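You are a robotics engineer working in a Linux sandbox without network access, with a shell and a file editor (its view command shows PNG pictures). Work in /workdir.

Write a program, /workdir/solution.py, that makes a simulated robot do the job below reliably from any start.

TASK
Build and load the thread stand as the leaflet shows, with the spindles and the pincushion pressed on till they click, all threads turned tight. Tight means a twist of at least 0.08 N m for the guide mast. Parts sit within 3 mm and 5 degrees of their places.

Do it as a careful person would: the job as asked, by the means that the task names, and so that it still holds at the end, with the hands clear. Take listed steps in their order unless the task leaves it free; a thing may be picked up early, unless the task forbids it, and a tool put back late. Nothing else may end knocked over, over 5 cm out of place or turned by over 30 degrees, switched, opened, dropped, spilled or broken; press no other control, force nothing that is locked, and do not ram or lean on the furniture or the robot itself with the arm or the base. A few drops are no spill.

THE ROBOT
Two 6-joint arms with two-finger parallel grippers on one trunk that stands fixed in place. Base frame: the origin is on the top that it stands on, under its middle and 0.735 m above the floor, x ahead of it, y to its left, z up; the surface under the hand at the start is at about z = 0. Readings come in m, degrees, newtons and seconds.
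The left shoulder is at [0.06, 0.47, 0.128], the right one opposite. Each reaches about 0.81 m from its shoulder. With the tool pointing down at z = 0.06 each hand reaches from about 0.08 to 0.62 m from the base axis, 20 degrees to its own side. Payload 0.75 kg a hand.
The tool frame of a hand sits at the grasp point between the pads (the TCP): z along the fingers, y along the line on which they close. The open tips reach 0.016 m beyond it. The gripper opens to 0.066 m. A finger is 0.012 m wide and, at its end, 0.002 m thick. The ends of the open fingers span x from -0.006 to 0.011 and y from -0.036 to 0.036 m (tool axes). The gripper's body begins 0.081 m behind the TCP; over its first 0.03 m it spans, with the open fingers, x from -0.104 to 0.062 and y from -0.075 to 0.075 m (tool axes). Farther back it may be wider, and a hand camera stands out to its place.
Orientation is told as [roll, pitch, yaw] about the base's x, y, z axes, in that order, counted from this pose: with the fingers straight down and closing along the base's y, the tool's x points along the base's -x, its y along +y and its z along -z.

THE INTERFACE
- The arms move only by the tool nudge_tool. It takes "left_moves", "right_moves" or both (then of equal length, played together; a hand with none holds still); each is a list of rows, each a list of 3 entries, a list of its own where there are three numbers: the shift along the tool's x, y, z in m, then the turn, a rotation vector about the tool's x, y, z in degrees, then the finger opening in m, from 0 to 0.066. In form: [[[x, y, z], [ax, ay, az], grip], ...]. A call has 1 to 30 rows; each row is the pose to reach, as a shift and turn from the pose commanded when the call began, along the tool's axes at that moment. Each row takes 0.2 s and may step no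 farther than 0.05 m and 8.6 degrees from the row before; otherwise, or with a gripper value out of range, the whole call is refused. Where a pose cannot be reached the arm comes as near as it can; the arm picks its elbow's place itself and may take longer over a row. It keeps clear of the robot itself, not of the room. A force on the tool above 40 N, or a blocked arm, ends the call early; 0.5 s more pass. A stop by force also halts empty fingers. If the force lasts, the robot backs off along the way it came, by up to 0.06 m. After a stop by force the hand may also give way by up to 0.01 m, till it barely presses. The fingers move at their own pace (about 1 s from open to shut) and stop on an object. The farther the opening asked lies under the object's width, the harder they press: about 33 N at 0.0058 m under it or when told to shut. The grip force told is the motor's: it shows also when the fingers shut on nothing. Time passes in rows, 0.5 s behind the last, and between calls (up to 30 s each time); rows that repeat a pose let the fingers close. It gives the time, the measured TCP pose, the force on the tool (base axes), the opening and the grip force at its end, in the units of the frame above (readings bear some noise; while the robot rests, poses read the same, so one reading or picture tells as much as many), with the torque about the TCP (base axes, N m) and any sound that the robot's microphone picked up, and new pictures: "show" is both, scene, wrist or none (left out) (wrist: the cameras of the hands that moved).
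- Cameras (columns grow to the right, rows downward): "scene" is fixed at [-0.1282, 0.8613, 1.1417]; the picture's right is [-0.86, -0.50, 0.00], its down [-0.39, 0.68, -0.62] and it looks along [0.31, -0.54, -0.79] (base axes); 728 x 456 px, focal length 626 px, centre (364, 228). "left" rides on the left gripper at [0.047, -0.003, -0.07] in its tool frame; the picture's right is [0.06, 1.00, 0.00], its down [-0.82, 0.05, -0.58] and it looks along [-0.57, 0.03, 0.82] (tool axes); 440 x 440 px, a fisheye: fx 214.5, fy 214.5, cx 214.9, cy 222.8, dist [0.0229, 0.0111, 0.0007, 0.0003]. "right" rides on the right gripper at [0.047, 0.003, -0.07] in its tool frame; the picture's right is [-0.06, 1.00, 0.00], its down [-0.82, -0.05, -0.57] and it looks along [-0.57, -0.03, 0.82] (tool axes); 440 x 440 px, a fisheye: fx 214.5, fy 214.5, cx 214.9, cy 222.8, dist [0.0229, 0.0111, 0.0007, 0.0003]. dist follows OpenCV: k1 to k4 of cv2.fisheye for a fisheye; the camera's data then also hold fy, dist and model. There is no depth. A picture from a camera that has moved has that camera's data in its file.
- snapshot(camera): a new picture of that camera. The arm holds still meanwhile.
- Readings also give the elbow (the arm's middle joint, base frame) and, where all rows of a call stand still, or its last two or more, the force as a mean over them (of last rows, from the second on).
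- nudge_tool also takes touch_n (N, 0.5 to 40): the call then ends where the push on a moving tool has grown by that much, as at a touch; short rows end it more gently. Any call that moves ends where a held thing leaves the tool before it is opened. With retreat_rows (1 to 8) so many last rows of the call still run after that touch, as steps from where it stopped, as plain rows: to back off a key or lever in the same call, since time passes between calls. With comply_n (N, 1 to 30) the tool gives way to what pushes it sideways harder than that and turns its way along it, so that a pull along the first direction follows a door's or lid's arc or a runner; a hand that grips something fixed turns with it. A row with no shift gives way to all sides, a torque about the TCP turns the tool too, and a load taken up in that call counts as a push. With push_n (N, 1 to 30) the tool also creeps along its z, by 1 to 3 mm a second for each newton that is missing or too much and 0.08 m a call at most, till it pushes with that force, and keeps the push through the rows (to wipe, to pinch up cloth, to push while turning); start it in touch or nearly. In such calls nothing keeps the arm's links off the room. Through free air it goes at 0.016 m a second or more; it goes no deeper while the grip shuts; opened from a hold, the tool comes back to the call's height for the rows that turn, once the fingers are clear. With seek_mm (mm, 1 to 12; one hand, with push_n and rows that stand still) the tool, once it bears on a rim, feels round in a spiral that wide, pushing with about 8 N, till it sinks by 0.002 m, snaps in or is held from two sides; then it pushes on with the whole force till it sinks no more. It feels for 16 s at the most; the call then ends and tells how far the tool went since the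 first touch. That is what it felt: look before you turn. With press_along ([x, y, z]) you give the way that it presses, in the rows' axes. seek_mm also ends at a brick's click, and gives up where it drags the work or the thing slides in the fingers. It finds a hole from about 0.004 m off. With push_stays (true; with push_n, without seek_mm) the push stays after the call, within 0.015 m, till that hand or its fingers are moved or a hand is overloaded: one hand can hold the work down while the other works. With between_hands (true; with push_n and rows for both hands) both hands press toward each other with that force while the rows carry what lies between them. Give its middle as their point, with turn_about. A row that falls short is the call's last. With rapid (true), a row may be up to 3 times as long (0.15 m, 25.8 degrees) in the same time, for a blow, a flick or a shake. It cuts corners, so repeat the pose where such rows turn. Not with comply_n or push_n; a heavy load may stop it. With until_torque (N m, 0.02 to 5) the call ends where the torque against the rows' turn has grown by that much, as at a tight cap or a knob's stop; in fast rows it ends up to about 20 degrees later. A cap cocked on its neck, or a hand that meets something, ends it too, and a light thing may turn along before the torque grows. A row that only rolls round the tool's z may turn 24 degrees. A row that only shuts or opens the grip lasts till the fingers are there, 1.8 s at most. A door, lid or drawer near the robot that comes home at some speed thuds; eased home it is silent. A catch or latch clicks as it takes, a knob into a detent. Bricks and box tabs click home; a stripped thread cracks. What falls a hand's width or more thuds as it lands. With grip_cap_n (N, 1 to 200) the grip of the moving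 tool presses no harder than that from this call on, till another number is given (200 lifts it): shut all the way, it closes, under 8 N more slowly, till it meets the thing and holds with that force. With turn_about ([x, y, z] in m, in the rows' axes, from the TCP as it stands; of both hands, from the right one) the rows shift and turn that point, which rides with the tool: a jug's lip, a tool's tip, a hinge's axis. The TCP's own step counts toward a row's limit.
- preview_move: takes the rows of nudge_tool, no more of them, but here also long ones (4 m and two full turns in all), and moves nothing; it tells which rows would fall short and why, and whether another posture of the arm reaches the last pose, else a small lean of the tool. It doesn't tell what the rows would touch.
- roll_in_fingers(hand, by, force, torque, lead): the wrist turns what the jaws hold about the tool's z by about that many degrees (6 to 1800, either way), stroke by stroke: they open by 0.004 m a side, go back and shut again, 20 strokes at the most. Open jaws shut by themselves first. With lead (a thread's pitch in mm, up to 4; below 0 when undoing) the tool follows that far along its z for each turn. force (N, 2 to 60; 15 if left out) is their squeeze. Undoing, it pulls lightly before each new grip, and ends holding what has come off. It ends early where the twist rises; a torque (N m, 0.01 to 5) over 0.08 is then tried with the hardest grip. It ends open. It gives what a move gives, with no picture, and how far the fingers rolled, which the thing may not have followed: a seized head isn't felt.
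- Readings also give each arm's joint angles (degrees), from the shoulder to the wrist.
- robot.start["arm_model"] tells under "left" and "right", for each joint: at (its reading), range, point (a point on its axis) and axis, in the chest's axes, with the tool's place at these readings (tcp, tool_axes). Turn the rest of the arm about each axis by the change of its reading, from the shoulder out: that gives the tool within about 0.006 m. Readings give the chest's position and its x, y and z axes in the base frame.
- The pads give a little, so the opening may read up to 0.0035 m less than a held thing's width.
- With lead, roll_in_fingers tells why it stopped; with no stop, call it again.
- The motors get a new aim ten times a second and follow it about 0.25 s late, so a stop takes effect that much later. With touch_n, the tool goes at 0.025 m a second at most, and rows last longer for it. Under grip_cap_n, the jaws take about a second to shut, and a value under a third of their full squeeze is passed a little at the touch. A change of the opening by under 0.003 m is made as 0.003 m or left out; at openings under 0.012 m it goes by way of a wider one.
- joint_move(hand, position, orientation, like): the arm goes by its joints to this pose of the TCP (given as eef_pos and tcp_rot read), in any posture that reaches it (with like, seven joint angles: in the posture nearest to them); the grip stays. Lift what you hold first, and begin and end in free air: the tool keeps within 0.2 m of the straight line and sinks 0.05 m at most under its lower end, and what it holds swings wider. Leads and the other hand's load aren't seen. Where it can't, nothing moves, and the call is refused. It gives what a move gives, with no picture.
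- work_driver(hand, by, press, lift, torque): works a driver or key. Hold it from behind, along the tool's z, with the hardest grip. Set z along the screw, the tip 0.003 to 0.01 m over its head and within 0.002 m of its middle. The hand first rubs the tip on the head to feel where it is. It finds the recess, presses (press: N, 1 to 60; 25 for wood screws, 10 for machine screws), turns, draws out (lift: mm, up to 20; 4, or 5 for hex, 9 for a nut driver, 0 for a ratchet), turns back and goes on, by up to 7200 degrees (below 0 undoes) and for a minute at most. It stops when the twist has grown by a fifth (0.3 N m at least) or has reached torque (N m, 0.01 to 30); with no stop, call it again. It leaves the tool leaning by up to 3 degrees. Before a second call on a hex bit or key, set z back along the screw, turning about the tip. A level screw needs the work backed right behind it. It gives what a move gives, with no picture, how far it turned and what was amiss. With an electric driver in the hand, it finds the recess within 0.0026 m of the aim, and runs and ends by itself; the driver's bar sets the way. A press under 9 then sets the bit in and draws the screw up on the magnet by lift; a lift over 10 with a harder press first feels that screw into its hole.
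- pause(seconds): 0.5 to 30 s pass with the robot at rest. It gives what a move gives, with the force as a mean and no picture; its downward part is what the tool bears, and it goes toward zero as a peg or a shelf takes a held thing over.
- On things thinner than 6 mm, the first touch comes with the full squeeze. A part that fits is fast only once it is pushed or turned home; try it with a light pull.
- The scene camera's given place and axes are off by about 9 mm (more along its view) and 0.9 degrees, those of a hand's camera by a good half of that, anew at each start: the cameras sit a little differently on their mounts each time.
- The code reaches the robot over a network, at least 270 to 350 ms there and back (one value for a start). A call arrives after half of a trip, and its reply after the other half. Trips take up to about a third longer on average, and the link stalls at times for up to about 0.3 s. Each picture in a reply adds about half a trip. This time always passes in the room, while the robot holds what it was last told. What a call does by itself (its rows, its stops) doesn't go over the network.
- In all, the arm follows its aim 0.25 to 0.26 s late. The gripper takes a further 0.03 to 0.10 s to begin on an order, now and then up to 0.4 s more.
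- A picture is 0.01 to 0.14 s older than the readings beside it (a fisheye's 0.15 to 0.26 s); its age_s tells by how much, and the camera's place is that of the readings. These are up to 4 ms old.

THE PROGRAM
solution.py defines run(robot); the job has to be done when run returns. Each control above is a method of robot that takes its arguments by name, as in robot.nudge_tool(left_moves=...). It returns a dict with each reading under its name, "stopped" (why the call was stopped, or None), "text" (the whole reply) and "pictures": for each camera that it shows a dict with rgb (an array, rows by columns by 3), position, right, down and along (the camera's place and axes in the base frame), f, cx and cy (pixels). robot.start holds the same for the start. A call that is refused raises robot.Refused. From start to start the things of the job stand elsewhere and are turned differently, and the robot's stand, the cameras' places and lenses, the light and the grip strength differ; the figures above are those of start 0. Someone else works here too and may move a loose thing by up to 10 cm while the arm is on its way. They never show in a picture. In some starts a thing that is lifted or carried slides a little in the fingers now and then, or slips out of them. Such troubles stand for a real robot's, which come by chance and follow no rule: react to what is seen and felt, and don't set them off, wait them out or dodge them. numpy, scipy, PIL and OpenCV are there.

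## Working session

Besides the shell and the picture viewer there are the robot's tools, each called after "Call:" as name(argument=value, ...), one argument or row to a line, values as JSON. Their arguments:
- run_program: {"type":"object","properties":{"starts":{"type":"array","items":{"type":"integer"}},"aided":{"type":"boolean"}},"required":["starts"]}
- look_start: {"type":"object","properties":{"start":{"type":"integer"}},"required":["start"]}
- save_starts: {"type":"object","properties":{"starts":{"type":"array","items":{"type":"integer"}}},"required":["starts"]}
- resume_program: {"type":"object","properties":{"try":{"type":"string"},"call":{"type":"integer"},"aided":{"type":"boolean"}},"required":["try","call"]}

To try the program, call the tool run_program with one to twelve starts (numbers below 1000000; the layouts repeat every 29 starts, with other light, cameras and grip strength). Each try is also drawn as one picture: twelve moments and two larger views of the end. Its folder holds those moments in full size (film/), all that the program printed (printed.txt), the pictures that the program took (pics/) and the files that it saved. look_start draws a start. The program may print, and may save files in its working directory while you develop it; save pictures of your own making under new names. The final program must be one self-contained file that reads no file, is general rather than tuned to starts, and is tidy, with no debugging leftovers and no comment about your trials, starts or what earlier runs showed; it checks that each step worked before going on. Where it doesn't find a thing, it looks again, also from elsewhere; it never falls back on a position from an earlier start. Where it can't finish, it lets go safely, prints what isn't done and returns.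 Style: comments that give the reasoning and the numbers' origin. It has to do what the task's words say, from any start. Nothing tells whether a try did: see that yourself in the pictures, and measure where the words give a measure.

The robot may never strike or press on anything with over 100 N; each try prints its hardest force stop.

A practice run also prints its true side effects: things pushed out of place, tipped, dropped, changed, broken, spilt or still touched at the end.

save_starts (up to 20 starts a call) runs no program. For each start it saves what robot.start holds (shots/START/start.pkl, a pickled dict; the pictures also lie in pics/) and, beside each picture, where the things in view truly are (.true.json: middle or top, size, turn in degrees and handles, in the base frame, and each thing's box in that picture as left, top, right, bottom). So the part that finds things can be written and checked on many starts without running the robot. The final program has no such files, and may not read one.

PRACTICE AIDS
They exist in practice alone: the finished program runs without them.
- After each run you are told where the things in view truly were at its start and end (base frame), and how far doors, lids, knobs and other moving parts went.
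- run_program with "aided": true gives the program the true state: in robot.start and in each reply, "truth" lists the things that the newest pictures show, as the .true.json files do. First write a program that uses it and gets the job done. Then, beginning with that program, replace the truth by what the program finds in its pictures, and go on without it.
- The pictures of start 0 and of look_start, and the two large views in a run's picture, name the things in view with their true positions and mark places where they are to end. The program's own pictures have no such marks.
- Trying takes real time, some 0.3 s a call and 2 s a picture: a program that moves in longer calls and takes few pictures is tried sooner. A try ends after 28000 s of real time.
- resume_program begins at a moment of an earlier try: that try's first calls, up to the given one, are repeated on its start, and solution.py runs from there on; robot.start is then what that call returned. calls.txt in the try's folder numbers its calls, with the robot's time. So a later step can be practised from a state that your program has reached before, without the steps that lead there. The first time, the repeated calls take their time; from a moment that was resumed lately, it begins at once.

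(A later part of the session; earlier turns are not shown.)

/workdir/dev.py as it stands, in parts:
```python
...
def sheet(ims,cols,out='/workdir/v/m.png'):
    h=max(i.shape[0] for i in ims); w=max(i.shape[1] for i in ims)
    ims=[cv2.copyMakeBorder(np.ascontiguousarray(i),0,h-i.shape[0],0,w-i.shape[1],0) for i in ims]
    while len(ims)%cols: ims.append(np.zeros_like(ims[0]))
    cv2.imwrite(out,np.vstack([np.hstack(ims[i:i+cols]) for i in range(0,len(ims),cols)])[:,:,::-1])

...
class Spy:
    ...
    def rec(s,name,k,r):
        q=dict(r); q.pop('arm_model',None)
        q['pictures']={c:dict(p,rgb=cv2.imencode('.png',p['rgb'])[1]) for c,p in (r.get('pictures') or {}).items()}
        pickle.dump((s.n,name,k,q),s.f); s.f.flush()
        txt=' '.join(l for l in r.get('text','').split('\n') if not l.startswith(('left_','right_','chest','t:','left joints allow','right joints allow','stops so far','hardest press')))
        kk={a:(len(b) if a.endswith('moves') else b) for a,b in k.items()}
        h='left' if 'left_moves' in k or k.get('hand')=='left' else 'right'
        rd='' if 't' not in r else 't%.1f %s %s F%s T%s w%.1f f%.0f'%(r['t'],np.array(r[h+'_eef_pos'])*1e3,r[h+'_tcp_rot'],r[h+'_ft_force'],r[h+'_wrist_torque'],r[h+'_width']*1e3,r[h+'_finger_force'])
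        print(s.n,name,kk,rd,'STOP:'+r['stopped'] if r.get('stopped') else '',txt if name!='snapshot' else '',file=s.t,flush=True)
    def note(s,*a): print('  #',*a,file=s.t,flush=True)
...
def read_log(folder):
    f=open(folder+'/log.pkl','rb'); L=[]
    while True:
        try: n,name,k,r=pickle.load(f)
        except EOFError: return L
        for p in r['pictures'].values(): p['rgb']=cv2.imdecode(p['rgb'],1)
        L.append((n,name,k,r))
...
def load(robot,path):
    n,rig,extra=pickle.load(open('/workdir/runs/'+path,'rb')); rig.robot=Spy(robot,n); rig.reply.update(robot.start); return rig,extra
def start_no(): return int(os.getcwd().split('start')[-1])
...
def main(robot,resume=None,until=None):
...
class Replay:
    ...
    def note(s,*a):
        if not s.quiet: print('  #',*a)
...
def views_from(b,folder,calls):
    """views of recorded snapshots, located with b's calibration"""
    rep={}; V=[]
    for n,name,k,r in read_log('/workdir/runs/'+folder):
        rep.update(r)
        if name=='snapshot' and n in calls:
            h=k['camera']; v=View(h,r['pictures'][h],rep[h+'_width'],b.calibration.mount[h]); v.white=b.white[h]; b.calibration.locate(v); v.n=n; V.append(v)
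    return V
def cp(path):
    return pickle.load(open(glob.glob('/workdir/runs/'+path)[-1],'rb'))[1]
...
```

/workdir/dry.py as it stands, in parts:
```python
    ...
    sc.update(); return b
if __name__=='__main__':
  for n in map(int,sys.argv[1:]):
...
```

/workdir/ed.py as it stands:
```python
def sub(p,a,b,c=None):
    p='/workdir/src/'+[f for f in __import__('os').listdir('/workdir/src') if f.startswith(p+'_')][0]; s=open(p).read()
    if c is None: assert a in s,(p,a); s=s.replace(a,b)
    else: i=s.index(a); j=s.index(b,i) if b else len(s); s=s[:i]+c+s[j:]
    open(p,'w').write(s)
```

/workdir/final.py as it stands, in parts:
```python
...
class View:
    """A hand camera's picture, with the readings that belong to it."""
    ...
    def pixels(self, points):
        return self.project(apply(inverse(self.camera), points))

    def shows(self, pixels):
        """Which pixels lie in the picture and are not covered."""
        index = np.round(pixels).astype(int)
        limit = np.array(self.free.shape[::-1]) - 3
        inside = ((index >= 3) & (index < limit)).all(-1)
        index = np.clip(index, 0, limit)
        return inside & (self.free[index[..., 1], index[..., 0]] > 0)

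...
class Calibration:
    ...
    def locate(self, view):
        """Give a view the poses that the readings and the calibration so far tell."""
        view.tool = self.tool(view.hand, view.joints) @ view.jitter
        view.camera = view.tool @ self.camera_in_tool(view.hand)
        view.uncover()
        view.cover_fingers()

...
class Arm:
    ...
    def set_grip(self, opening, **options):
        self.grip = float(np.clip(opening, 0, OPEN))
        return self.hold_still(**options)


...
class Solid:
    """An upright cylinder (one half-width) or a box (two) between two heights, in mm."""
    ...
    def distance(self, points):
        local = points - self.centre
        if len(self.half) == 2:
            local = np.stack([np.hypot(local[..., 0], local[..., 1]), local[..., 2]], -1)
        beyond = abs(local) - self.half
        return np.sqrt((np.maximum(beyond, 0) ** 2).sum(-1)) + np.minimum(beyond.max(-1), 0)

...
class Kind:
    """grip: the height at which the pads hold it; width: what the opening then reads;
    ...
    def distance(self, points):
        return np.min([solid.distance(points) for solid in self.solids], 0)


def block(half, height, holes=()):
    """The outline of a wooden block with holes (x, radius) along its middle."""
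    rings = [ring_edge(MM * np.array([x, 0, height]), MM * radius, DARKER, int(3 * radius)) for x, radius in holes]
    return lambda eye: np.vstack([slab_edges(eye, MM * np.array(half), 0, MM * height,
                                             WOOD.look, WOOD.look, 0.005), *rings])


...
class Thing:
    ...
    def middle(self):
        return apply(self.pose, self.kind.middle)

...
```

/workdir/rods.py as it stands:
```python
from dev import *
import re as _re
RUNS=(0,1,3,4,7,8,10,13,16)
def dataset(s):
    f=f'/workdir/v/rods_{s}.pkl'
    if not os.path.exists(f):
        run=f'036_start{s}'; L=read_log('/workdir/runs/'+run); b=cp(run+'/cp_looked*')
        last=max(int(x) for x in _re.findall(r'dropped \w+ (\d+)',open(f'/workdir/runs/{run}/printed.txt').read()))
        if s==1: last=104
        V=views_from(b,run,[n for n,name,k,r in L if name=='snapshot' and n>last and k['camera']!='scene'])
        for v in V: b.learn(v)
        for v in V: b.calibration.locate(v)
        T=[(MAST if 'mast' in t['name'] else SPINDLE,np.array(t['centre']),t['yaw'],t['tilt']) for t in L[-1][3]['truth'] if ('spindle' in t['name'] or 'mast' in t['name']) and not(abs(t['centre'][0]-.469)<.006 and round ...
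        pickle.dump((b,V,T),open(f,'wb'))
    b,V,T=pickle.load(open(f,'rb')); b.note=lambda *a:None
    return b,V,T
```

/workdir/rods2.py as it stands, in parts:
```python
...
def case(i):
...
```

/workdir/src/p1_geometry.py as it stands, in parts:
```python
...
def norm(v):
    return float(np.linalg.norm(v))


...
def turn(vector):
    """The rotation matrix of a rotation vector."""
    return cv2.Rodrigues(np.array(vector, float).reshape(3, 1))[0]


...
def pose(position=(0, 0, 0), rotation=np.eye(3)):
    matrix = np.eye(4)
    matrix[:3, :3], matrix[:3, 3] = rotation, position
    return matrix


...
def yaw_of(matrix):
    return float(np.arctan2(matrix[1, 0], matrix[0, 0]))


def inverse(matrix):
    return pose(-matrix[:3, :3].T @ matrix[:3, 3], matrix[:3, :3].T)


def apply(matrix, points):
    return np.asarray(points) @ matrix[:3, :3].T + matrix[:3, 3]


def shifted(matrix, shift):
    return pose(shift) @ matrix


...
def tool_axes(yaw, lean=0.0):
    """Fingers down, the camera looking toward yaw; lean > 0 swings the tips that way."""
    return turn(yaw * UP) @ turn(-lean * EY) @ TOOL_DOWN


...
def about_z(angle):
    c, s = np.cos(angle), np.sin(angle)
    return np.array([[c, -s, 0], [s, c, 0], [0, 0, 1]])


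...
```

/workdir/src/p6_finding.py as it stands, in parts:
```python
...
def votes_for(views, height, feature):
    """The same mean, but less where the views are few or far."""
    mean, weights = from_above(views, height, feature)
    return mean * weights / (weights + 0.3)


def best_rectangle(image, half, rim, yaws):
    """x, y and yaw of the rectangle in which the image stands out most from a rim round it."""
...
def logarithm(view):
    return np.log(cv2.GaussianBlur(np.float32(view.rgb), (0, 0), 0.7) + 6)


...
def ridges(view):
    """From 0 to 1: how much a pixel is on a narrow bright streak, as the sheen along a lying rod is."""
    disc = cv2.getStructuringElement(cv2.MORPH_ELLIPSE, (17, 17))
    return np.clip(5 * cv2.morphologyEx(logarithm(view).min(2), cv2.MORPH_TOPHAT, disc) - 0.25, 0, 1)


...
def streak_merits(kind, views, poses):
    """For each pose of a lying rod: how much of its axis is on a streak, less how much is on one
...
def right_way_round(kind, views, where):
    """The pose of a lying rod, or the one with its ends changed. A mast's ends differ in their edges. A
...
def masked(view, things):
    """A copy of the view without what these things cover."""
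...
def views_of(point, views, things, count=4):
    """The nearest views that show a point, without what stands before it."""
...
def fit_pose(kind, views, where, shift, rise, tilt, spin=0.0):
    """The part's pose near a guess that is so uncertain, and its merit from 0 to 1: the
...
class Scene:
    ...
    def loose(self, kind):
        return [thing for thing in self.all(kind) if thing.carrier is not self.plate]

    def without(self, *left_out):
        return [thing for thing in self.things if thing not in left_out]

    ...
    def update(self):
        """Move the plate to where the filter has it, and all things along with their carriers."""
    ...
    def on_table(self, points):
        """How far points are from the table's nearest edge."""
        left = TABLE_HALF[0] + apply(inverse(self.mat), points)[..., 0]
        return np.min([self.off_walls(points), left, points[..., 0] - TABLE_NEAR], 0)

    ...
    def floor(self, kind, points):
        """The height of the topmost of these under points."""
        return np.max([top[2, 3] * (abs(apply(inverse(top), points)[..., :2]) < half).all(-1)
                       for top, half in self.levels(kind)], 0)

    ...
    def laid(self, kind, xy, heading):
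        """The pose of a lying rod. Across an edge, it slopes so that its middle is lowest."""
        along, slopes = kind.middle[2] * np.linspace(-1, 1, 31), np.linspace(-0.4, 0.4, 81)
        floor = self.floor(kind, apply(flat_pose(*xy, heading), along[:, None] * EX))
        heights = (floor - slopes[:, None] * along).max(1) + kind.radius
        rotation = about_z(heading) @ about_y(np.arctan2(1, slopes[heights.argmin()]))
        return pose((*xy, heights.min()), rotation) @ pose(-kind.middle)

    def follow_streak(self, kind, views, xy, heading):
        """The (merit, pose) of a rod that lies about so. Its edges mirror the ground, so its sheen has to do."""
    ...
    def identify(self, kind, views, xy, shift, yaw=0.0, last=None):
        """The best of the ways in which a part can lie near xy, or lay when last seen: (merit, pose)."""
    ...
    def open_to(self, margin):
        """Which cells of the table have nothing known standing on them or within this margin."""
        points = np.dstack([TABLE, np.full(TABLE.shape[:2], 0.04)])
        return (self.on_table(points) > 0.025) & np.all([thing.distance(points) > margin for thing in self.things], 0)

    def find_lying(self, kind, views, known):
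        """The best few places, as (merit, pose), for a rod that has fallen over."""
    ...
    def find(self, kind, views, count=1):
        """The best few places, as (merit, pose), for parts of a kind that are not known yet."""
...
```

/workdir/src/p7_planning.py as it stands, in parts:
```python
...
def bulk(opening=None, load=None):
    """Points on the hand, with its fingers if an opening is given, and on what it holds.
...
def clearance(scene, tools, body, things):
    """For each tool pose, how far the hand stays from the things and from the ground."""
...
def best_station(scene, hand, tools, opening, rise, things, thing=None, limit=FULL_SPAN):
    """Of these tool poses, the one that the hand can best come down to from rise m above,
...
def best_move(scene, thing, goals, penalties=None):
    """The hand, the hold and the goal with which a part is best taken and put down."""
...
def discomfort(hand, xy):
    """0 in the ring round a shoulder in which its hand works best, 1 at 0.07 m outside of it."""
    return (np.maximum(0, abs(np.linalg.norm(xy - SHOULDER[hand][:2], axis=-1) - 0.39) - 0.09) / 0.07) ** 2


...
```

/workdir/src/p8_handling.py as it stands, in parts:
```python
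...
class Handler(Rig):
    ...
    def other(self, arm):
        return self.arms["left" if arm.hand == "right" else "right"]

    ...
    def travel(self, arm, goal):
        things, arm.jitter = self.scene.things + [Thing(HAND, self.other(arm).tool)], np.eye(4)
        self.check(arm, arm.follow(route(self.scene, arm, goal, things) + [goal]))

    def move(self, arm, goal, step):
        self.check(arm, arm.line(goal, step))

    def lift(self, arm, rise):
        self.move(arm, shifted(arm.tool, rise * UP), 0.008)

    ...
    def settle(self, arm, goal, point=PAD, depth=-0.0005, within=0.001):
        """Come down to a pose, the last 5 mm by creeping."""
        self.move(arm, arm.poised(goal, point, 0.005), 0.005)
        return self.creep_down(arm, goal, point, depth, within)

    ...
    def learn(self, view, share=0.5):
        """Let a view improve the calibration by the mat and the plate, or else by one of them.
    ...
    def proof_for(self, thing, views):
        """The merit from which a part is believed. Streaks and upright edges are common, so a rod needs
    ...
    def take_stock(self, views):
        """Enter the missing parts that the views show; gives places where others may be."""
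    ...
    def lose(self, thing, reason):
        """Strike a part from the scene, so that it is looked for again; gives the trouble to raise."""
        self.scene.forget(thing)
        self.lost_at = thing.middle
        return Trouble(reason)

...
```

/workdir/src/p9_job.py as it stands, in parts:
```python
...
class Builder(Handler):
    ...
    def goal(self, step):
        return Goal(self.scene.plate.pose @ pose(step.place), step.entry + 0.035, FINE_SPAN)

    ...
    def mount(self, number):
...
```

```bash
cd /workdir && n=$(grep -n "# DROP" runs/038_start22/trace.txt | head -1 | cut -d: -f1); sed -n "$((n-3)),$((n+150))p" runs/038_start22/trace.txt | grep -v "creep\|learn\|'left_moves': 1}" | cut -c1-150 | grep "#\|STOP" | head -50; echo; n=$(grep -n "spindle slipped" runs/038_start14/trace.txt | head -1 | cut -d: -f1); sed -n "$n,$((n+1500))p" runs/038_start14/trace.txt | grep "found spindle" | awk '{print int($4=="["?$5:substr($4,2)), $0}' | cut -c1-90 | awk '{k=$1" "$NF; if(!(k in s)){s[k]=1; print}}' | head -40
```

```text
  # DROP
  # in hand spindle [ 0.9 -0.2 47.4  0.3  1.9  0. ] 0.27 0.42
  # top moved 89.2 px
  # in hand spindle [ 0.9 -0.   2.1 -0.1 -0.8  0. ] 0.60 0.60
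  # in hand spindle [-2.1 -0.   0.2  0.3  5.3  0. ] 0.00 0.78
  # top moved 4.5 px
  # in hand spindle [-0.1 -0.   0.2 -0.1  0.  -0. ] 0.62 0.62
  # in hand spindle [-3.  -0.   0.6  0.2  5.7  0. ] 0.00 0.79
  # top moved 5.7 px
  # in hand spindle [-0.2 -0.   0.3 -0.   0.1 -0. ] 0.58 0.58
  # in hand spindle [-2.9  0.1  0.5 -0.2  5.  -0. ] 0.00 0.77
  # top moved 5.5 px
  # in hand spindle [-0.1 -0.   0.1  0.   0.1  0. ] 0.62 0.62
  # in hand spindle [-3.   0.   0.2 -0.3  5.9 -0. ] 0.00 0.80
  # top moved 5.9 px
  # in hand spindle [-1.1  0.1 -0.3  0.1  0.7 -0. ] 0.52 0.55
  # in hand spindle [-0.2  0.  -0.  -0.1  3.1 -0. ] 0.00 0.75
  # top moved 0.6 px
  # peck spindle 4 [0.68 1.03] sunk 2.3 [ 3.4 -4.7  8.4]
  # in hand spindle [ 0.   0.1  0.  -0.2  4.2 -0. ] 0.00 0.78
  # top moved 0.4 px
  # peck spindle 5 [1.53 0.26] sunk -6.2 [ 2.1 -2.6 16. ]
  # in hand spindle [-0.  -0.  -0.   0.1  2.6  0. ] 0.00 0.75
  # top moved 0.4 px

317   # found spindle [317.33 233.3   63.03] tilt 26 merit 0.53
271   # found spindle [271.96 186.58  61.94] tilt 20 merit 0.50
536   # found spindle [536.62 233.59  37.43] tilt 50 merit 0.50
210   # found spindle [210.65 192.14  54.58] tilt 36 merit 0.40
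545   # found spindle [545.   240.86  46.09] tilt 65 merit 0.43
542   # found spindle [542.5  289.94  42.6 ] tilt 62 merit 0.43
211   # found spindle [211.74 189.85  56.91] tilt 37 merit 0.48
91   # found spindle [ 91.93 613.93   3.8 ] tilt 90 merit 0.44
544   # found spindle [544.91 254.88  43.32] tilt 59 merit 0.37
283   # found spindle [283.22 160.38  62.  ] tilt 23 merit 0.37
544   # found spindle [544.93 254.88  43.59] tilt 59 merit 0.36
545   # found spindle [ 545.72 -203.53   54.  ] tilt 0 merit 0.47
412   # found spindle [ 412.61 -146.37   54.  ] tilt 0 merit 0.44
545   # found spindle [545.67 261.74  45.39] tilt 59 merit 0.40
545   # found spindle [545.68 261.53  45.43] tilt 59 merit 0.38
545   # found spindle [545.66 261.64  45.62] tilt 59 merit 0.39
288   # found spindle [288.4  235.91  64.54] tilt 20 merit 0.57
553   # found spindle [553.08 182.49   3.8 ] tilt 90 merit 0.46
278   # found spindle [278.58 161.68  61.85] tilt 23 merit 0.50
130   # found spindle [130.78  41.64   3.8 ] tilt 90 merit 0.46
269   # found spindle [269.65 186.8   63.17] tilt 23 merit 0.46
279   # found spindle [279.28 162.24  61.97] tilt 24 merit 0.48
57   # found spindle [ 57.67 -23.06  45.  ] tilt 0 merit 0.42
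543   # found spindle [543.21 253.8   54.  ] tilt 0 merit 0.36
286   # found spindle [286.7  117.51  62.37] tilt 27 merit 0.36
580   # found spindle [ 580.78 -329.47    3.8 ] tilt 90 merit 0.46
539   # found spindle [539.71   9.61  36.89] tilt 41 merit 0.36
203   # found spindle [ 203.71 -317.6    45.  ] tilt 0 merit 0.37
158   # found spindle [ 158.44 -515.82   45.  ] tilt 0 merit 0.48
290   # found spindle [290.3  233.84  64.12] tilt 23 merit 0.57
270   # found spindle [270.61 185.77  61.64] tilt 23 merit 0.50
217   # found spindle [217.31 115.77  68.  ] tilt 0 merit 0.46
217   # found spindle [217.31 115.7   68.  ] tilt 0 merit 0.47
539   # found spindle [539.94 241.95  44.86] tilt 53 merit 0.38
545   # found spindle [545.47 265.3   42.7 ] tilt 67 merit 0.52
541   # found spindle [541.34 227.47  47.52] tilt 57 merit 0.39
539   # found spindle [539.62 248.81  39.41] tilt 54 merit 0.41
539   # found spindle [539.62 248.79  39.43] tilt 54 merit 0.40
553   # found spindle [553.34  45.86  45.  ] tilt 0 merit 0.44
553   # found spindle [553.28  68.47  45.  ] tilt 0 merit 0.39
```

```bash
cd /workdir && cat > t121.py <<'EOF'
from dev import *
def crops(run,P,lo,hi,dmax=.3,most=12):
    L=read_log('/workdir/runs/'+run); ims=[]
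    cps=sorted(glob.glob(f'/workdir/runs/{run}/cp_*.pkl'),key=lambda f:abs(int(f.split('_')[-1][:-4])-hi)); n,b,_=pickle.load(open(cps[0],'rb')); cal=b.calibration; rep=dict(L[0][3])
    for n,name,k,r in L[1:]:
        rep.update(r)
        if name=='snapshot' and k['camera']!='scene' and lo<=n<=hi:
            h=k['camera']; v=View(h,r['pictures'][h],rep[h+'_width'],cal.mount[h]); cal.locate(v); q=v.pixels(np.array(P))
            if v.shows(q) and norm(v.camera[:3,3]-P)<dmax and len(ims)<most:
                im=cv2.resize(cv2.getRectSubPix(v.rgb,(130,130),tuple(map(float,q))),None,fx=2.5,fy=2.5,interpolation=cv2.INTER_CUBIC); cv2.putText(im,'%d %.2f'%(n,norm(v.camera[:3,3]-P)),(5,20),0,.6,(255,0,0),2); ims.append(im)
    return ims
if __name__=='__main__':
    sheet(crops('038_start14',(.61,.455,.004),370,1200,most=8)+crops('038_start22',(.12,.084,.004),640,1400,most=4)+crops('038_start2',(.408,.119,.022),740,850,most=4),4)
EOF
python3 t121.py
```

```text
(no output)
```

View /workdir/v/m.png

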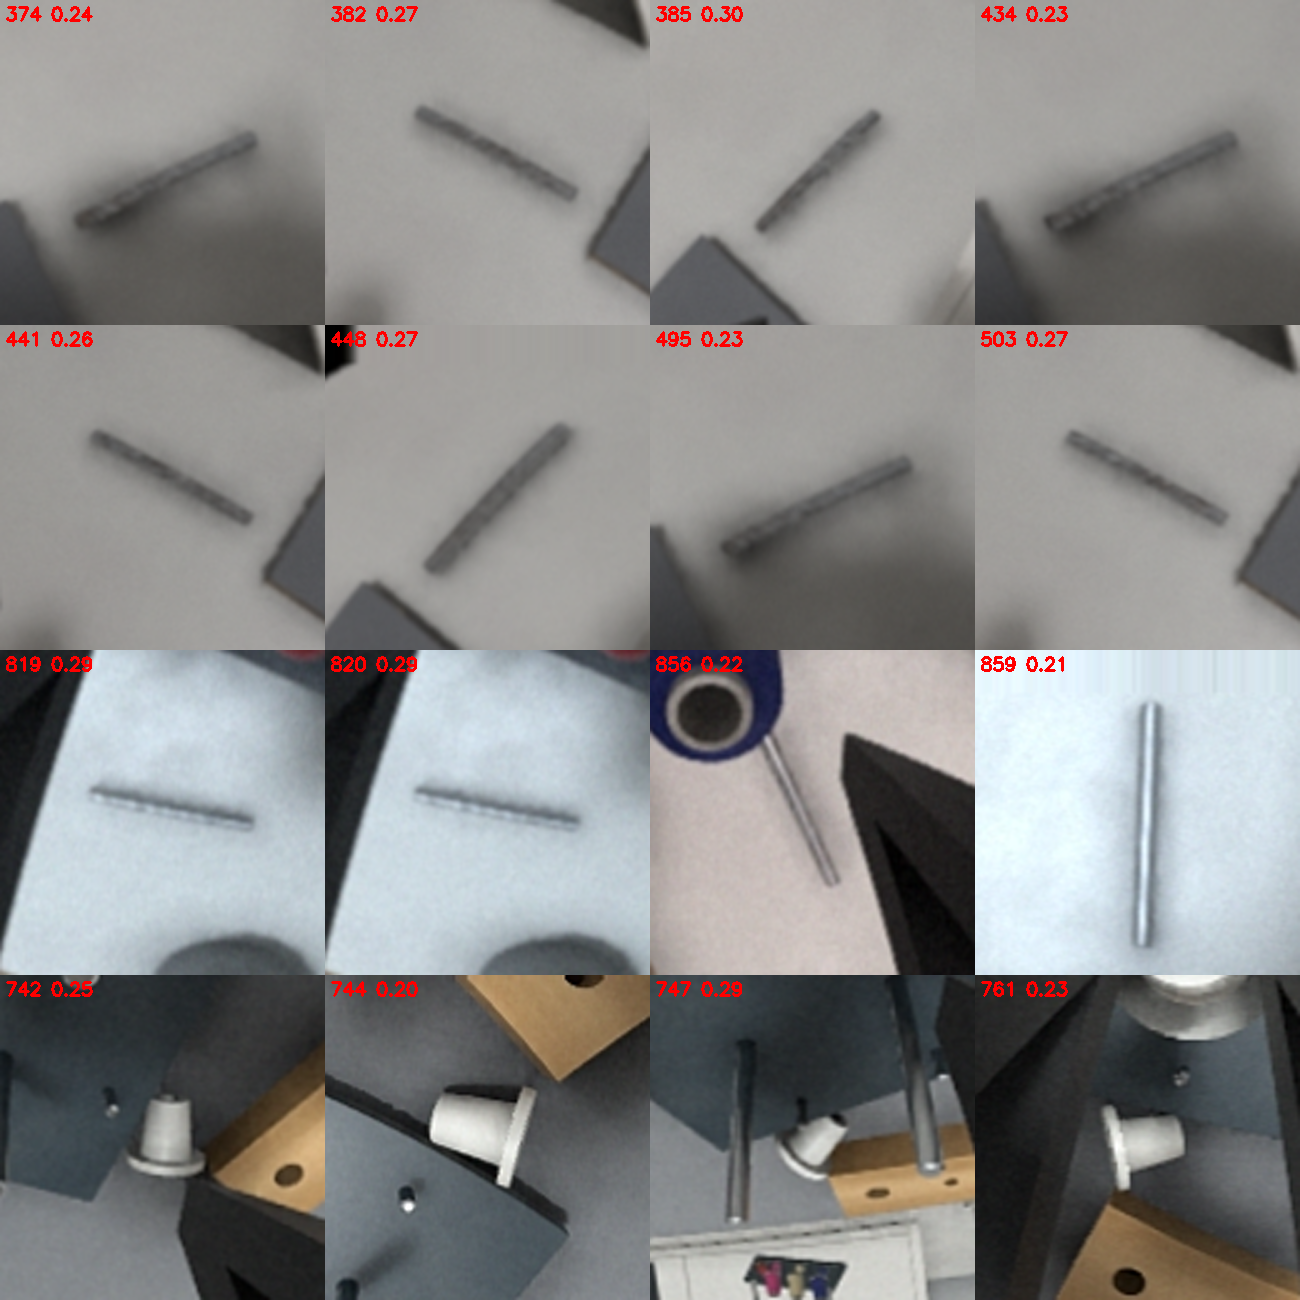

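```bash
cd /workdir && cat rods2.py t117.py; grep -n "def slab_edges" -A22 src/p2*.py
```

```text
from rods import *
# (start, checkpoint, first call, last call)
CASES=[(1,'trouble0_124',124,200),(1,'trouble1_256',256,264),(1,'trouble1_272',272,284),(3,'trouble0_116',116,130),(3,'trouble1_429',429,490),(4,'trouble0_121',121,135),(4,'trouble1_285',285,350),(4,'trouble3_386',386,420),
 (7,'trouble1_251',251,262),(8,'trouble0_188',188,200),(8,'trouble1_269',269,279),(10,'trouble1_182',182,200),(13,'trouble0_148',148,165),(13,'trouble4_470',470,490),(0,'trouble4_523',523,540),(8,'trouble3_340',340,351),(10,'trouble3_285',285,312)]
def case(i):
    s,c,a,z=CASES[i]; f=f'/workdir/v/rods37_{i}.pkl'
    if not os.path.exists(f):
        run=f'037_start{s}'; L=read_log('/workdir/runs/'+run); b=cp(run+'/cp_'+c+'*'); w={}; calls=[]
        for n,name,k,r in L:
            w.update(r)
            if name=='snapshot' and a<n<=z and k['camera']!='scene' and w[k['camera']+'_width']>.06: calls.append(n)
        V=views_from(b,run,calls[:8]); b.note=lambda *a:None
        for v in V: b.learn(v)
        for v in V: b.calibration.locate(v)
        T={}
        for n,name,k,r in L:
            if calls[0]<=n<=calls[:8][-1]:
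                for t in r.get('truth',()):
                    if ('spindle' in t['name'] or 'mast' in t['name']) and t['tilt']>3: T[t['name']]=(MAST if 'mast' in t['name'] else SPINDLE,np.array(t['centre']),t['yaw'],t['tilt'])
        del b.note; pickle.dump((b,V,list(T.values())),open(f,'wb'))
    b,V,T=pickle.load(open(f,'rb')); b.note=lambda *a:None
    return b,V,T
def old(s):
    b,V,T=dataset(s); b.scene.racked=[]; b.scene.false_leads=[]; return b,V,T
if __name__=='__main__':
    for i in range(len(CASES)):
        try: b,V,T=case(i); print(i,CASES[i],len(V),[(k.name,np.int32(c*1e3).tolist(),t) for k,c,y,t in T])
        except Exception as e: print(i,e)
from rods import *
for s in map(int,sys.argv[1:]):
    b,V0,T=dataset(s); sc=b.scene
    print(s,[(k.name[:2],np.int32(c*1e3).tolist(),t) for k,c,y,t in T])
    for V in (V0[:1],V0[:3],V0[3:7],V0):
      for kind in RODS:
        t0=time.time(); out=[]
        for m,wh in sc.find(kind,V,3):
            c=apply(wh,kind.middle); near=min(T,key=lambda t:norm(t[1]-c)); d=norm(c-near[1])
            if m>.4: out.append('%s%s %.2f %s'%('U' if wh[2,2]>.5 else 'L','' if d<.025 else str(np.int32(c*1e3).tolist()),m,'FALSE' if d>.045 else 'ok' if near[0] is kind and d<.025 else 'other'))
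        print('   ',len(V),kind.name[:2],out,'%.0fs'%(time.time()-t0))
src/p2_edges.py:101:def slab_edges(eye, half, bottom, top, side_look, top_look, spacing):
src/p2_edges.py-102-    """A slab's silhouette: the lower edge of a side that faces the eye, else the upper one."""
src/p2_edges.py-103-    edges = []
src/p2_edges.py-104-    for axis, sign in itertools.product((0, 1), (1, -1)):
src/p2_edges.py-105-        outward, along = sign * np.eye(3)[axis], half[1 - axis] * np.eye(3)[1 - axis]
src/p2_edges.py-106-        facing = sign * eye[axis] > half[axis]
src/p2_edges.py-107-        middle = half[axis] * outward + UP * (bottom if facing else top)
src/p2_edges.py-108-        edges.append(line_edge(middle - along, middle + along, outward, side_look if facing else top_look,
src/p2_edges.py-109-                               max(3, int(2 * half[1 - axis] / spacing))))
src/p2_edges.py-110-    return np.vstack(edges)
src/p2_edges.py-111-
src/p2_edges.py-112-
src/p2_edges.py-113-def any_shade(outline):
src/p2_edges.py-114-    """The outline for a close fit: a colour's edge lies inside a shaded or shiny rim."""
src/p2_edges.py-115-    return lambda eye: outline(eye) * np.r_[np.ones(12), 0] + np.r_[np.zeros(12), 1]
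src/p2_edges.py-116-
src/p2_edges.py-117-
src/p2_edges.py-118-def edge_profiles(view, in_camera, outline, reach):
src/p2_edges.py-119-    """For the outline's visible points: how strongly the picture shows such an edge at each
src/p2_edges.py-120-    offset up to reach px, and how that offset changes with a twist of the shape."""
src/p2_edges.py-121-    edges = outline(inverse(in_camera)[:3, 3])
src/p2_edges.py-122-    edges = edges[view.shows(view.project(apply(in_camera, edges[:, :3])))]
src/p2_edges.py-123-    if not len(edges):
```

```bash
cd /workdir && cat > t122.py <<'EOF'
from rods2 import *
import dev
def case38(s,c,a,z,most=8):
    f=f'/workdir/v/c38_{s}_{a}.pkl'
    if not os.path.exists(f):
        run=f'038_start{s}'; L=read_log('/workdir/runs/'+run); b=cp(run+'/cp_'+c+'*'); w={}; calls=[]
        for n,name,k,r in L:
            w.update(r)
            if name=='snapshot' and a<n<=z and k['camera']!='scene': calls.append(n)
        V=views_from(b,run,calls[:most]); b.note=lambda *a:None
        for v in V: b.learn(v)
        for v in V: b.calibration.locate(v)
        T={}
        for n,name,k,r in L:
            if calls[0]<=n<=calls[:most][-1]:
                for t in r.get('truth',()):
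                    if ('spindle' in t['name'] or 'mast' in t['name']) and t['tilt']>3: T[t['name']]=(MAST if 'mast' in t['name'] else SPINDLE,np.array(t['centre']),t['yaw'],t['tilt'])
        del b.note; pickle.dump((b,V,list(T.values())),open(f,'wb'))
    b,V,T=pickle.load(open(f,'rb')); b.note=lambda *a:None
    return b,V,T
def new(view):
    level, disc = logarithm(view).min(2), cv2.getStructuringElement(cv2.MORPH_ELLIPSE, (17, 17))
    opened, closed = (cv2.morphologyEx(level, operation, disc) for operation in (cv2.MORPH_OPEN, cv2.MORPH_CLOSE))
    amid_white = closed > np.percentile(level[view.free > 0], 90) - 0.3
    return np.clip(5 * np.maximum(level - opened, amid_white * (closed - level)) - 0.25, 0, 1)
def show(tag,b,V,T):
    sc=b.scene; known=[t for t in sc.things if t.kind not in (PLATE,POST,FOOT)]
    kinds={t[0] for t in T} or {SPINDLE}
    for kind in kinds:
        out=[]
        for f in (OLD,new):
            dev.ridges=f; o=[]
            for m,wh in sorted(sc.find_lying(kind,V,known),key=lambda e:-e[0]):
                c=apply(wh,kind.middle); d=min([norm(c-t[1]) for t in T],default=1); thing=Thing(kind,wh)
                if m>.35 or d<.02: o.append('%.2f %s'%(m,'ok%.0f'%(d*1e3) if d<.03 else str(np.int32(c[:2]*1e3).tolist())+('' if np.isfinite(b.proof_for(thing,V)) else 'far')))
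            out.append(' '.join(o))
        print(tag,len(V),kind.name[:2],' || '.join(out),flush=True)
OLD=dev.ridges
if __name__=='__main__':
    if sys.argv[1]=='a':
        show('38/14',*case38(14,'trouble3_370',370,429,4)); show('38/14b',*case38(14,'trouble3_429',429,490,18)); show('38/9',*case38(9,'trouble1_252',252,300,8))
        for i in range(0,7): show(i,*case(i))
    else:
        for i in range(7,17): show(i,*case(i))
EOF
(timeout 550 python3 t122.py a > /tmp/a.txt 2>&1 &  timeout 550 python3 t122.py b > /tmp/b.txt 2>&1; wait); cat /tmp/a.txt /tmp/b.txt | cut -c1-200
```

```text
38/14 4 sp  || 0.33 ok6
38/14b 18 sp  || 0.42 ok8
38/9 8 ma 0.43 [505, -377]far 0.39 ok6 || 0.43 ok3
38/9 8 sp 0.37 [503, -378]far || 
0 8 ma  || 0.26 ok14
1 2 ma 0.84 ok9 0.52 [506, 339]far || 0.70 ok10 0.52 [506, 339]far
2 2 ma 0.80 ok10 || 0.56 ok9
3 4 ma 0.52 [279, 124] 0.43 [361, 324] || 0.52 [279, 124] 0.43 [361, 324]
4 8 ma 0.50 [387, 335] || 0.50 [387, 335]
5 4 ma 0.84 ok8 || 0.87 ok8
6 8 ma 0.42 [570, 299]far 0.36 ok7 || 0.44 ok5 0.42 [570, 299]far
7 8 ma 0.47 ok7 || 0.60 ok7
7 8 sp 0.60 [103, 98]far || 0.40 ok29
8 2 ma 0.86 ok3 || 0.86 ok3
9 3 ma 0.69 ok5 0.40 [221, 87]far || 0.54 ok10 0.40 [221, 87]far
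10 2 ma 0.82 ok6 0.36 [209, -3]far || 0.55 ok8 0.36 [209, -3]far
11 4 ma 0.88 ok4 0.36 [556, -320]far || 0.88 ok4
12 4 ma 0.88 ok9 || 0.88 ok9
13 4 sp 0.88 ok7 0.37 [478, 500]far || 0.88 ok7 0.37 [478, 500]far
14 4 sp 0.88 ok2 || 0.88 ok2
15 4 ma 0.74 ok6 || 0.71 ok5
15 4 sp 0.60 ok28 0.54 [428, 400] || 0.48 [438, 470]
16 8 ma  || 
16 8 sp  || 0.41 [683, 281]far
```

```bash
cd /workdir && cat > t123.py <<'EOF'
from t122 import *
def mk(size,gain,off,white=.3):
    def f(view):
        level, disc = logarithm(view).min(2), cv2.getStructuringElement(cv2.MORPH_ELLIPSE, (size, size))
        closed = cv2.morphologyEx(level, cv2.MORPH_CLOSE, disc)
        return np.clip(gain * (closed > np.percentile(level[view.free > 0], 90) - white) * (closed - level) - off, 0, 1)
    return f
C=[('14',case38(14,'trouble3_370',370,429,4),SPINDLE),('14b',case38(14,'trouble3_429',429,490,18),SPINDLE),('9',case38(9,'trouble1_252',252,300,8),MAST),(0,case(0),MAST),(6,case(6),MAST),(7,case(7),MAST),(3,case(3),MAST),(4,case(4),MAST),(16,case(16),SPINDLE)]
print([(t,[(k.name,np.int32(c*1e3).tolist(),tl) for k,c,y,tl in c[2]]) for t,c,k in C])
for P in eval(sys.argv[1]):
    dev.ridges=mk(*P); out=[]
    for tag,(b,V,T),kind in C:
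        sc=b.scene; known=[t for t in sc.things if t.kind not in (PLATE,POST,FOOT)]; o=[]
        for m,wh in sorted(sc.find_lying(kind,V,known),key=lambda e:-e[0]):
            c=apply(wh,kind.middle); d=min([norm(c-t[1]) for t in T],default=1); thing=Thing(kind,wh)
            if d<.02: o.append('%.2f ok%.0f e%.2f'%(m,d*1e3,fit_pose(kind,views_of(c,V,known),wh,.002,.001,2*DEG)[1]))
            elif m>.35 and np.isfinite(b.proof_for(thing,V)): o.append('%.2f F%s'%(m,np.int32(c[:2]*1e3).tolist()))
        out.append(f'{tag}: '+' '.join(o))
    print(P,' | '.join(out),flush=True)
EOF
(timeout 550 python3 t123.py "[(11,8,.25,.45),(17,8,.6,.45),(13,12,.6,.45)]" > /tmp/a.txt 2>&1 &  timeout 550 python3 t123.py "[(13,8,.25,.3),(21,8,.8,.45),(13,8,.4,.6)]" > /tmp/b.txt 2>&1; wait); cat /tmp/a.txt <(tail -n +2 /tmp/b.txt) | cut -c1-400
```

```text
[('14', [('spindle', [610, 455, 4], 90)]), ('14b', [('spindle', [610, 455, 4], 90)]), ('9', [('spindle', [471, 273, 58], 6), ('mast', [562, 381, 7], 90)]), (0, [('mast', [475, 550, 11], 94)]), (6, [('mast', [127, 123, 7], 90)]), (7, [('spindle', [451, 254, 35], 90), ('mast', [127, 123, 7], 90)]), (3, [('mast', [437, 320, 38], 84)]), (4, [('mast', [439, 321, 38], 84)]), (16, [('spindle', [243, 172,
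(11, 8, 0.25, 0.45) 14: 0.46 ok6 e0.87 | 14b: 0.61 ok8 e0.85 | 9: 0.42 ok3 e0.55 | 0: 0.28 ok10 e0.36 | 6: 0.54 ok6 e0.54 0.27 ok15 e0.46 | 7: 0.73 ok6 e0.64 | 3:  | 4:  | 16: 
(17, 8, 0.6, 0.45) 14: 0.48 ok6 e0.87 | 14b: 0.63 ok8 e0.85 | 9: 0.50 ok2 e0.55 | 0: 0.33 ok14 e0.42 | 6: 0.59 ok6 e0.53 | 7: 0.81 ok6 e0.64 | 3:  | 4:  | 16: 
(13, 12, 0.6, 0.45) 14: 0.48 ok7 e0.87 | 14b: 0.69 ok8 e0.85 | 9: 0.52 ok4 e0.56 | 0: 0.35 ok13 e0.42 | 6: 0.60 ok5 e0.51 | 7: 0.80 ok6 e0.64 | 3:  | 4:  | 16: 
(13, 8, 0.25, 0.3) 14: 0.39 ok4 e0.88 | 14b: 0.45 ok7 e0.85 | 9: 0.44 ok4 e0.56 | 0: 0.15 ok12 e0.34 0.09 ok14 e0.42 | 6: 0.58 ok6 e0.54 0.24 ok15 e0.43 | 7: 0.79 ok6 e0.64 | 3:  | 4:  | 16: 
(21, 8, 0.8, 0.45) 14: 0.48 ok6 e0.87 | 14b: 0.61 ok8 e0.85 | 9: 0.49 ok3 e0.55 | 0: 0.19 ok15 e0.30 | 6: 0.58 ok6 e0.53 | 7: 0.81 ok6 e0.64 | 3:  | 4:  | 16: 
(13, 8, 0.4, 0.6) 14: 0.50 ok7 e0.87 | 14b: 0.67 ok8 e0.85 | 9: 0.45 ok3 e0.54 | 0: 0.34 ok14 e0.41 0.16 ok7 e0.32 | 6: 0.58 ok5 e0.54 | 7: 0.79 ok6 e0.64 | 3:  | 4:  | 16: 
```

```bash
cd /workdir && cat > /tmp/e.py <<'EOF'
from ed import sub
sub('p6','def ridges(view):','def plumb_lines','''def streaks(view):
    """From 0 to 1, in two layers: how much a pixel is on a narrow bright streak, as the sheen
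    along a lying rod is, and how much on a dark one amid white, as a rod on the bare table is."""
    level, discs = logarithm(view).min(2), [cv2.getStructuringElement(cv2.MORPH_ELLIPSE, (size, size)) for size in (17, 13)]
    bright, dark = cv2.morphologyEx(level, cv2.MORPH_TOPHAT, discs[0]), cv2.morphologyEx(level, cv2.MORPH_BLACKHAT, discs[1])
    amid_white = level + dark > np.percentile(level[view.free > 0], 90) - 0.45
    return np.clip([5 * bright - 0.25, 12 * dark * amid_white - 0.6], 0, 1).astype(np.float32)


''')
sub('p6','def streak_merits(kind, views, poses):','def streak_merits(kind, views, poses, layer):')
sub('p6','picture, weight = ridges(view), (0.2','picture, weight = streaks(view)[layer], (0.2')
sub('p6','''"""The (merit, pose) of a rod that lies about so. Its edges mirror the ground, so its sheen has to do."""''','''"""The (merit, pose) of a rod that lies about so. Its edges mirror the ground, so its streak has to do."""''')
sub('p6','''            merits = streak_merits(kind, views, np.array(trials))
''','''            # Other bright streaks reach 0.5, other dark ones 0.35.
            merits = np.max([streak_merits(kind, views, np.array(trials), layer) + bias for layer, bias in enumerate((-0.05, 0.1))], 0)
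''')
sub('p6','''        return merits.max() - 0.05, right_way_round(kind, views, where)  # other streaks reach 0.5
''','''        return merits.max(), right_way_round(kind, views, where)
''')
sub('p6','''        votes = votes_for([masked(view, known) for view in views], self.floor(kind, points) + kind.radius, ridges)
''','        return found\n\n    def find_leaning','''        clear, heights = [masked(view, known) for view in views], self.floor(kind, points) + kind.radius
        for layer, tries in enumerate((3, 2)):
            votes = votes_for(clear, heights, lambda view: streaks(view)[layer]) * self.open_to(0)
            for _ in range(tries):
                *xy, heading = best_rectangle(votes, np.r_[kind.middle[2], kind.radius], 0.008, DEG * np.arange(0, 180, 4))
                merit, where = self.follow_streak(kind, views_of(np.r_[xy, 0.02], views, known), xy, heading)
                if all(norm(apply(where, kind.middle) - apply(other, kind.middle)) > 0.02 for _, other in found):
                    found.append((merit, where))
                votes[kind.distance(apply(inverse(self.laid(kind, xy, heading)), points) * [0, 1, 1]) < 0.01] = 0
''')
sub('p9','''            regrip = step.kind not in RODS and self.scene.retries % 3 == 0
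''','''            regrip = self.scene.retries % 3 == 0 and (step.kind not in RODS or self.scene.retries > 3)  # rods roll and topple
''')
EOF
PYTHONPATH=/workdir python3 /tmp/e.py; cat > t124.py <<'EOF'
import dev; dev.ridges=None
from t122 import *
def show(tag,b,V,T):
    sc=b.scene; known=[t for t in sc.things if t.kind not in (PLATE,POST,FOOT)]
    for kind in {t[0] for t in T if t[3]>50} or {SPINDLE}:
        o=[]
        for m,wh in sorted(sc.find_lying(kind,V,known),key=lambda e:-e[0]):
            c=apply(wh,kind.middle); d=min([norm(c-t[1]) for t in T],default=1); thing=Thing(kind,wh)
            if m>.35 or d<.02: o.append('%.2f %s'%(m,'ok%.0f'%(d*1e3) if d<.03 else str(np.int32(c[:2]*1e3).tolist())+('' if np.isfinite(b.proof_for(thing,V)) else 'far')))
        print(tag,len(V),kind.name[:2],' '.join(o),flush=True)
if sys.argv[1]=='a':
    show('38/14',*case38(14,'trouble3_370',370,429,4)); show('38/14b',*case38(14,'trouble3_429',429,490,18)); show('38/9',*case38(9,'trouble1_252',252,300,8)); show('38/14c',*case38(14,'trouble4_976',976,1032,8))
    for i in range(0,7): show(i,*case(i))
else:
    for i in range(7,17): show(i,*case(i))
EOF
(timeout 550 python3 t124.py a > /tmp/a.txt 2>&1 &  timeout 550 python3 t124.py b > /tmp/b.txt 2>&1; wait); cat /tmp/a.txt /tmp/b.txt | cut -c1-200
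```

```text
38/14 4 sp 0.63 ok7
38/14b 18 sp 0.84 ok8
38/9 8 ma 0.66 ok3 0.43 [505, -377]far
38/14c 8 sp 0.52 [197, 127]far 0.50 ok7
0 8 ma 0.50 ok13
1 2 ma 0.84 ok9 0.60 [368, 474] 0.52 [506, 339]far
2 2 ma 0.89 ok13
3 4 ma 0.52 [279, 124] 0.43 [361, 324]
4 8 ma 0.50 [387, 335]
5 4 ma 0.84 ok8
6 8 ma 0.75 ok6 0.42 [570, 299]far
7 8 ma 0.88 ok9 0.42 [563, -68]far
7 8 sp 0.67 [110, 90]
8 2 ma 0.86 ok3
9 3 ma 0.69 ok5 0.41 [182, 509]far
10 2 ma 0.82 ok6 0.76 ok24 0.71 [234, 380] 0.36 [209, -3]far
11 4 ma 0.88 ok4 0.36 [556, -320]far 0.35 [616, -236]far
12 4 ma 0.88 ok9 0.42 [560, -276]far
13 4 sp 0.88 ok7 0.38 [365, -313]far 0.37 [478, 500]far
14 4 sp 0.88 ok2 0.51 [221, -29] 0.38 [199, -199]far
15 4 ma 0.74 ok6
16 8 ma 0.44 [714, 276]far
```

```bash
cd /workdir && cat > /tmp/e.py <<'EOF'
from ed import sub
sub('p5','''RACK = Kind("rack"''','''BAR_ON_EDGE = Kind("guide bar on its edge", block((122, 4.5), 20), [Solid((122, 4.5), 0, 20)], (WOOD,))
RACK = Kind("rack"''')
sub('p6','''            return [self.identify(kind, views_of(np.r_[xy, height], views, known), xy, 0.005, yaw)]
''','''            near = views_of(np.r_[xy, height], views, known)
            found = [self.identify(kind, near, xy, 0.005, yaw)]
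            if kind is BAR and found[0][0] < 0.7:  # if it was dropped, it may have landed on its edge
                merit, where = self.identify(BAR_ON_EDGE, near, xy, 0.005, yaw)
                found.append((merit - 0.1, where @ pose(BAR_ON_EDGE.middle, turn(90 * DEG * EX)) @ pose(-BAR.middle)))
            return [max(found, key=lambda entry: entry[0])]
''')
sub('p7','''# ----------------------------------------------------------------------------
# Where the base should stand.''','''def best_push(scene, thing):
    """How shut fingertips best push a part toward more room, as (cost, hand, their first pose, their shift).
    They are to pass over the plate's top, which is also high enough to tip over a bar that stands on its edge."""
    others, points, best = scene.without(thing), thing.points, (np.inf, None, None, None)
    middle = np.r_[thing.middle[:2], min(points[:, 2].max() - 0.005, points[:, 2].min() + PLATE_TOP + 0.002)]
    for heading in yaw_of(thing.pose) + DEG * np.array([90, 270] if thing.kind is BAR and thing.tilt > 50 * DEG else range(0, 360, 20)):
        way = about_z(heading)[:, 0]
        swept = points + np.linspace(0, 0.035, 6)[:, None, None] * way
        gaps = np.array([other.distance(swept) for other in others])
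        if gaps.min() < min(0, gaps[:, 0].min()) - 0.003 or scene.on_table(swept[-1]).min() < 0.04:
            continue
        cost = (6 * (np.maximum(0, 1 - gaps[:, -1] / 0.05) ** 2).mean(1).sum() + 0.5 * np.cos(heading + 2.4 * scene.retries)
                + 0.3 * min(discomfort(hand, (middle + 0.035 * way)[:2]) for hand in SIDE))
        behind = middle - np.arange(0, 0.15, 0.002)[:, None] * way
        start = behind[np.flatnonzero(thing.distance(behind) < 0.012)[-1]]
        tools = np.array([pose(start, tool_axes(yaw, lean)) @ pose(-TIPS)
                          for yaw in DEG * np.arange(0, 360, 30) for lean in DEG * np.array([-20, 0, 20, 40])])
        tools = tools[clearance(scene, pose(0.045 * way) @ tools, bulk(0.0), others) > 0]
        for hand in SIDE if len(tools) else ():
            effort, index = best_station(scene, hand, tools, 0.0, 0.06, scene.things)
            best = (cost + effort, hand, tools[index], 0.045 * way) if cost + effort < best[0] else best
    return best


# ----------------------------------------------------------------------------
# Where the base should stand.''')
sub('p8','''        if move is NO_MOVE:
            raise self.lose(thing.carrier or thing, f"no hand can move the {thing.kind.name} as it seems to lie")
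''','''        if move is NO_MOVE:
            if self.scene.retries and thing.carrier is None:  # the first time, it is only looked at again
                self.push(thing)
            raise self.lose(thing.carrier or thing, f"no hand can take the {thing.kind.name} as it seems to lie")
''')
sub('p8','''    def set_aside(self, thing, hand, keep_out=()):''','''    def push(self, thing):
        """Push a part that can't be gripped out of its corner, if there is a way."""
        _, hand, tool, shift = best_push(self.scene, thing)
        self.note("push", thing.kind.name, hand, shift)
        if hand is not None:
            arm = self.use(hand)
            arm.set_grip(OPEN)
            self.travel(arm, shifted(tool, 0.06 * UP))
            self.see(arm)
            arm.set_grip(0)
            self.move(arm, shifted(tool, 0.02 * UP), 0.009)
            self.settle(arm, tool, TIPS)
            self.move(arm, shifted(arm.tool, shift), 0.004)
            self.lift(arm, 0.06)

    def set_aside(self, thing, hand, keep_out=()):''')
EOF
PYTHONPATH=/workdir python3 /tmp/e.py; cat > t125.py <<'EOF'
import dev; dev.ridges=None
from t122 import *
b,V,T=case38(0,'trouble15_1338',1338,1360,4); sc=b.scene
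for n in (1,2,3,4):
    m,w=sc.find(BAR,V[:n])[0]; t=Thing(BAR,w); print(n,'%.2f'%m,t.middle*1e3,t.tilt/DEG,yaw_of(w)/DEG)
sc.things.append(t); sc.retries=1
t0=time.time(); print(best_move(sc,t,[b.goal(STEPS[-1])]).cost); c,h,tool,s=best_push(sc,t); print(c,h,apply(tool,TIPS)*1e3,s*1e3,yaw_of(tool)/DEG,time.time()-t0)
for c_,a,z in(('trouble8_821',821,825),('trouble8_825',825,833),('trouble8_835',835,839),('trouble8_839',839,843)):
    b,V,T=case38(2,c_,a,z,2); sc=b.scene; b.take_stock(V)
    for t in sc.loose(HOLDER):
        sc.retries=1; t0=time.time(); c,h,tool,s=best_push(sc,t); print(t.middle*1e3,t.tilt/DEG,t.pose[:3,2],'|',c,h,None if h is None else (apply(tool,TIPS)*1e3,s*1e3,yaw_of(tool)/DEG),time.time()-t0)
EOF
timeout 500 python3 t125.py 2>&1 | tail -20
```

```text
1 0.69 [311.09 440.27  19.  ] 90.0 103.8964745185889
2 0.84 [317.05 415.91  19.  ] 90.0 103.92360877091568
3 0.86 [317.08 415.5   19.  ] 90.0 103.88958531531786
4 0.87 [317.41 415.37  19.  ] 90.0 103.83885079441754
inf
1.2436970191594825 left [301.87 411.55  24.  ] [43.69 10.76  0.  ] -150.0 0.1688706874847412
[405.88 122.42  25.08] 96.74068348001565 [-0.67  0.73 -0.12] | 3.7608069737670085 left (array([400.57,  88.84,  24.53]), array([ 7.03, 44.45,  0.  ]), 180.0) 0.4550044536590576
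[406.76 122.82  25.04] 119.90045372026898 [-0.51  0.7  -0.5 ] | 3.4488490462663703 left (array([392.26, 146.77,  24.91]), array([ 23.3, -38.5,   0. ]), -150.0) 0.3694155216217041
[408.48 125.17  25.94] 110.34550604694662 [-0.58  0.74 -0.35] | 3.413272409625447 left (array([394.2 , 149.25,  27.36]), array([ 22.95, -38.71,   0.  ]), -150.0) 0.41542911529541016
```

```bash
cd /workdir && cat > solution.py <<'EOF'
import sys
sys.path.insert(0,'/workdir')
import dev
def run(robot):
    s=dev.start_no(); dev.ATTEMPTS=7
    cp,until={0:('trouble15_1338',None),2:('trouble8_821',9),14:('trouble3_370',4)}[s]
    dev.main(robot,resume=f'038_start{s}/cp_{cp}.pkl',until=until)
    robot.snapshot(camera='scene')
EOF
```

```text
(no output)
```

Call:
resume_program(
  try="038_start2",
  call=821,
  aided=true,
)

```text
start 2: the program ran to its end; ended at 2214 s after 428 calls; force stops 0; side effects: none; picture: runs/039_start2/film.png
truly, at the start (base frame, m): thread stand base middle [0.381, 0.024, 0.024], turned 178.0 degrees; cone holder middle [0.386, 0.349, 0.024], turned -98.0 degrees; quilting thread cone middle [0.469, -0.494, 0.039], turned -16.0 degrees; large metal bobbin middle [0.325, -0.438, 0.015], turned -50.0 degrees; cone holder middle [0.564, 0.217, 0.02], turned 114.0 degrees; quilting thread cone middle [0.515, -0.21, 0.042], turned -145.0 degrees; large metal bobbin middle [0.317, -0.305, 0.015], turned -140.0 degrees; cone holder middle [0.561, 0.325, 0.021], turned -84.0 degrees; quilting thread cone middle [0.51, -0.392, 0.042], turned -32.0 degrees; large metal bobbin middle [0.365, -0.135, 0.015], turned 125.0 degrees; thread guide bar middle [0.25, 0.283, 0.014], turned -46.0 degrees; steel spindle middle [0.47, 0.275, 0.058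], turned 90.0 degrees; steel spindle middle [0.47, 0.23, 0.058], turned 90.0 degrees; steel spindle middle [0.47, 0.185, 0.058], turned 90.0 degrees; guide mast middle [0.47, 0.32, 0.088], turned 90.0 degrees; guide mast middle [0.47, 0.14, 0.088], turned 90.0 degrees
truly, at the end (base frame, m): thread stand base middle [0.31, 0.172, 0.024], turned 106.0 degrees; cone holder middle [0.292, 0.237, 0.038], turned 23.0 degrees; quilting thread cone middle [0.469, -0.494, 0.039], turned -17.0 degrees; large metal bobbin middle [0.325, -0.438, 0.015], turned -50.0 degrees; cone holder middle [0.31, 0.172, 0.038], turned 160.0 degrees; quilting thread cone middle [0.515, -0.21, 0.042], turned -145.0 degrees; large metal bobbin middle [0.317, -0.305, 0.015], turned -140.0 degrees; cone holder middle [0.328, 0.106, 0.038], turned 102.0 degrees; quilting thread cone middle [0.51, -0.392, 0.042], turned -32.0 degrees; large metal bobbin middle [0.365, -0.135, 0.015], turned 125.0 degrees; thread guide bar middle [0.362, 0.437, 0.005], turned 15.0 degrees; steel spindle middle [0.328, 0.106, 0.058], turned -175.0 degrees; steel spindle middle [0.31, 0.172, 0.058], turned 114.0 degrees; steel spindle middle [0.292, 0.237, 0.058], turned -23.0 degrees; guide mast middle [0.294, 0.053, 0.098], turned -84.0 degrees; guide mast middle [0.235, 0.265, 0.098], turned -152.0 degrees
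cone holder: a cone holder isn't found
cone holder: no hand can take the cone holder as it seems to lie
cone holder: no hand can take the cone holder as it seems to lie
cone holder: no hand can take the cone holder as it seems to lie
cone holder: the fingers met 27 mm instead of the cone holder
cone holder: no hand can bring the cone holder to its place
DONE
calls 1248 cpu 107 t 2213.1
```

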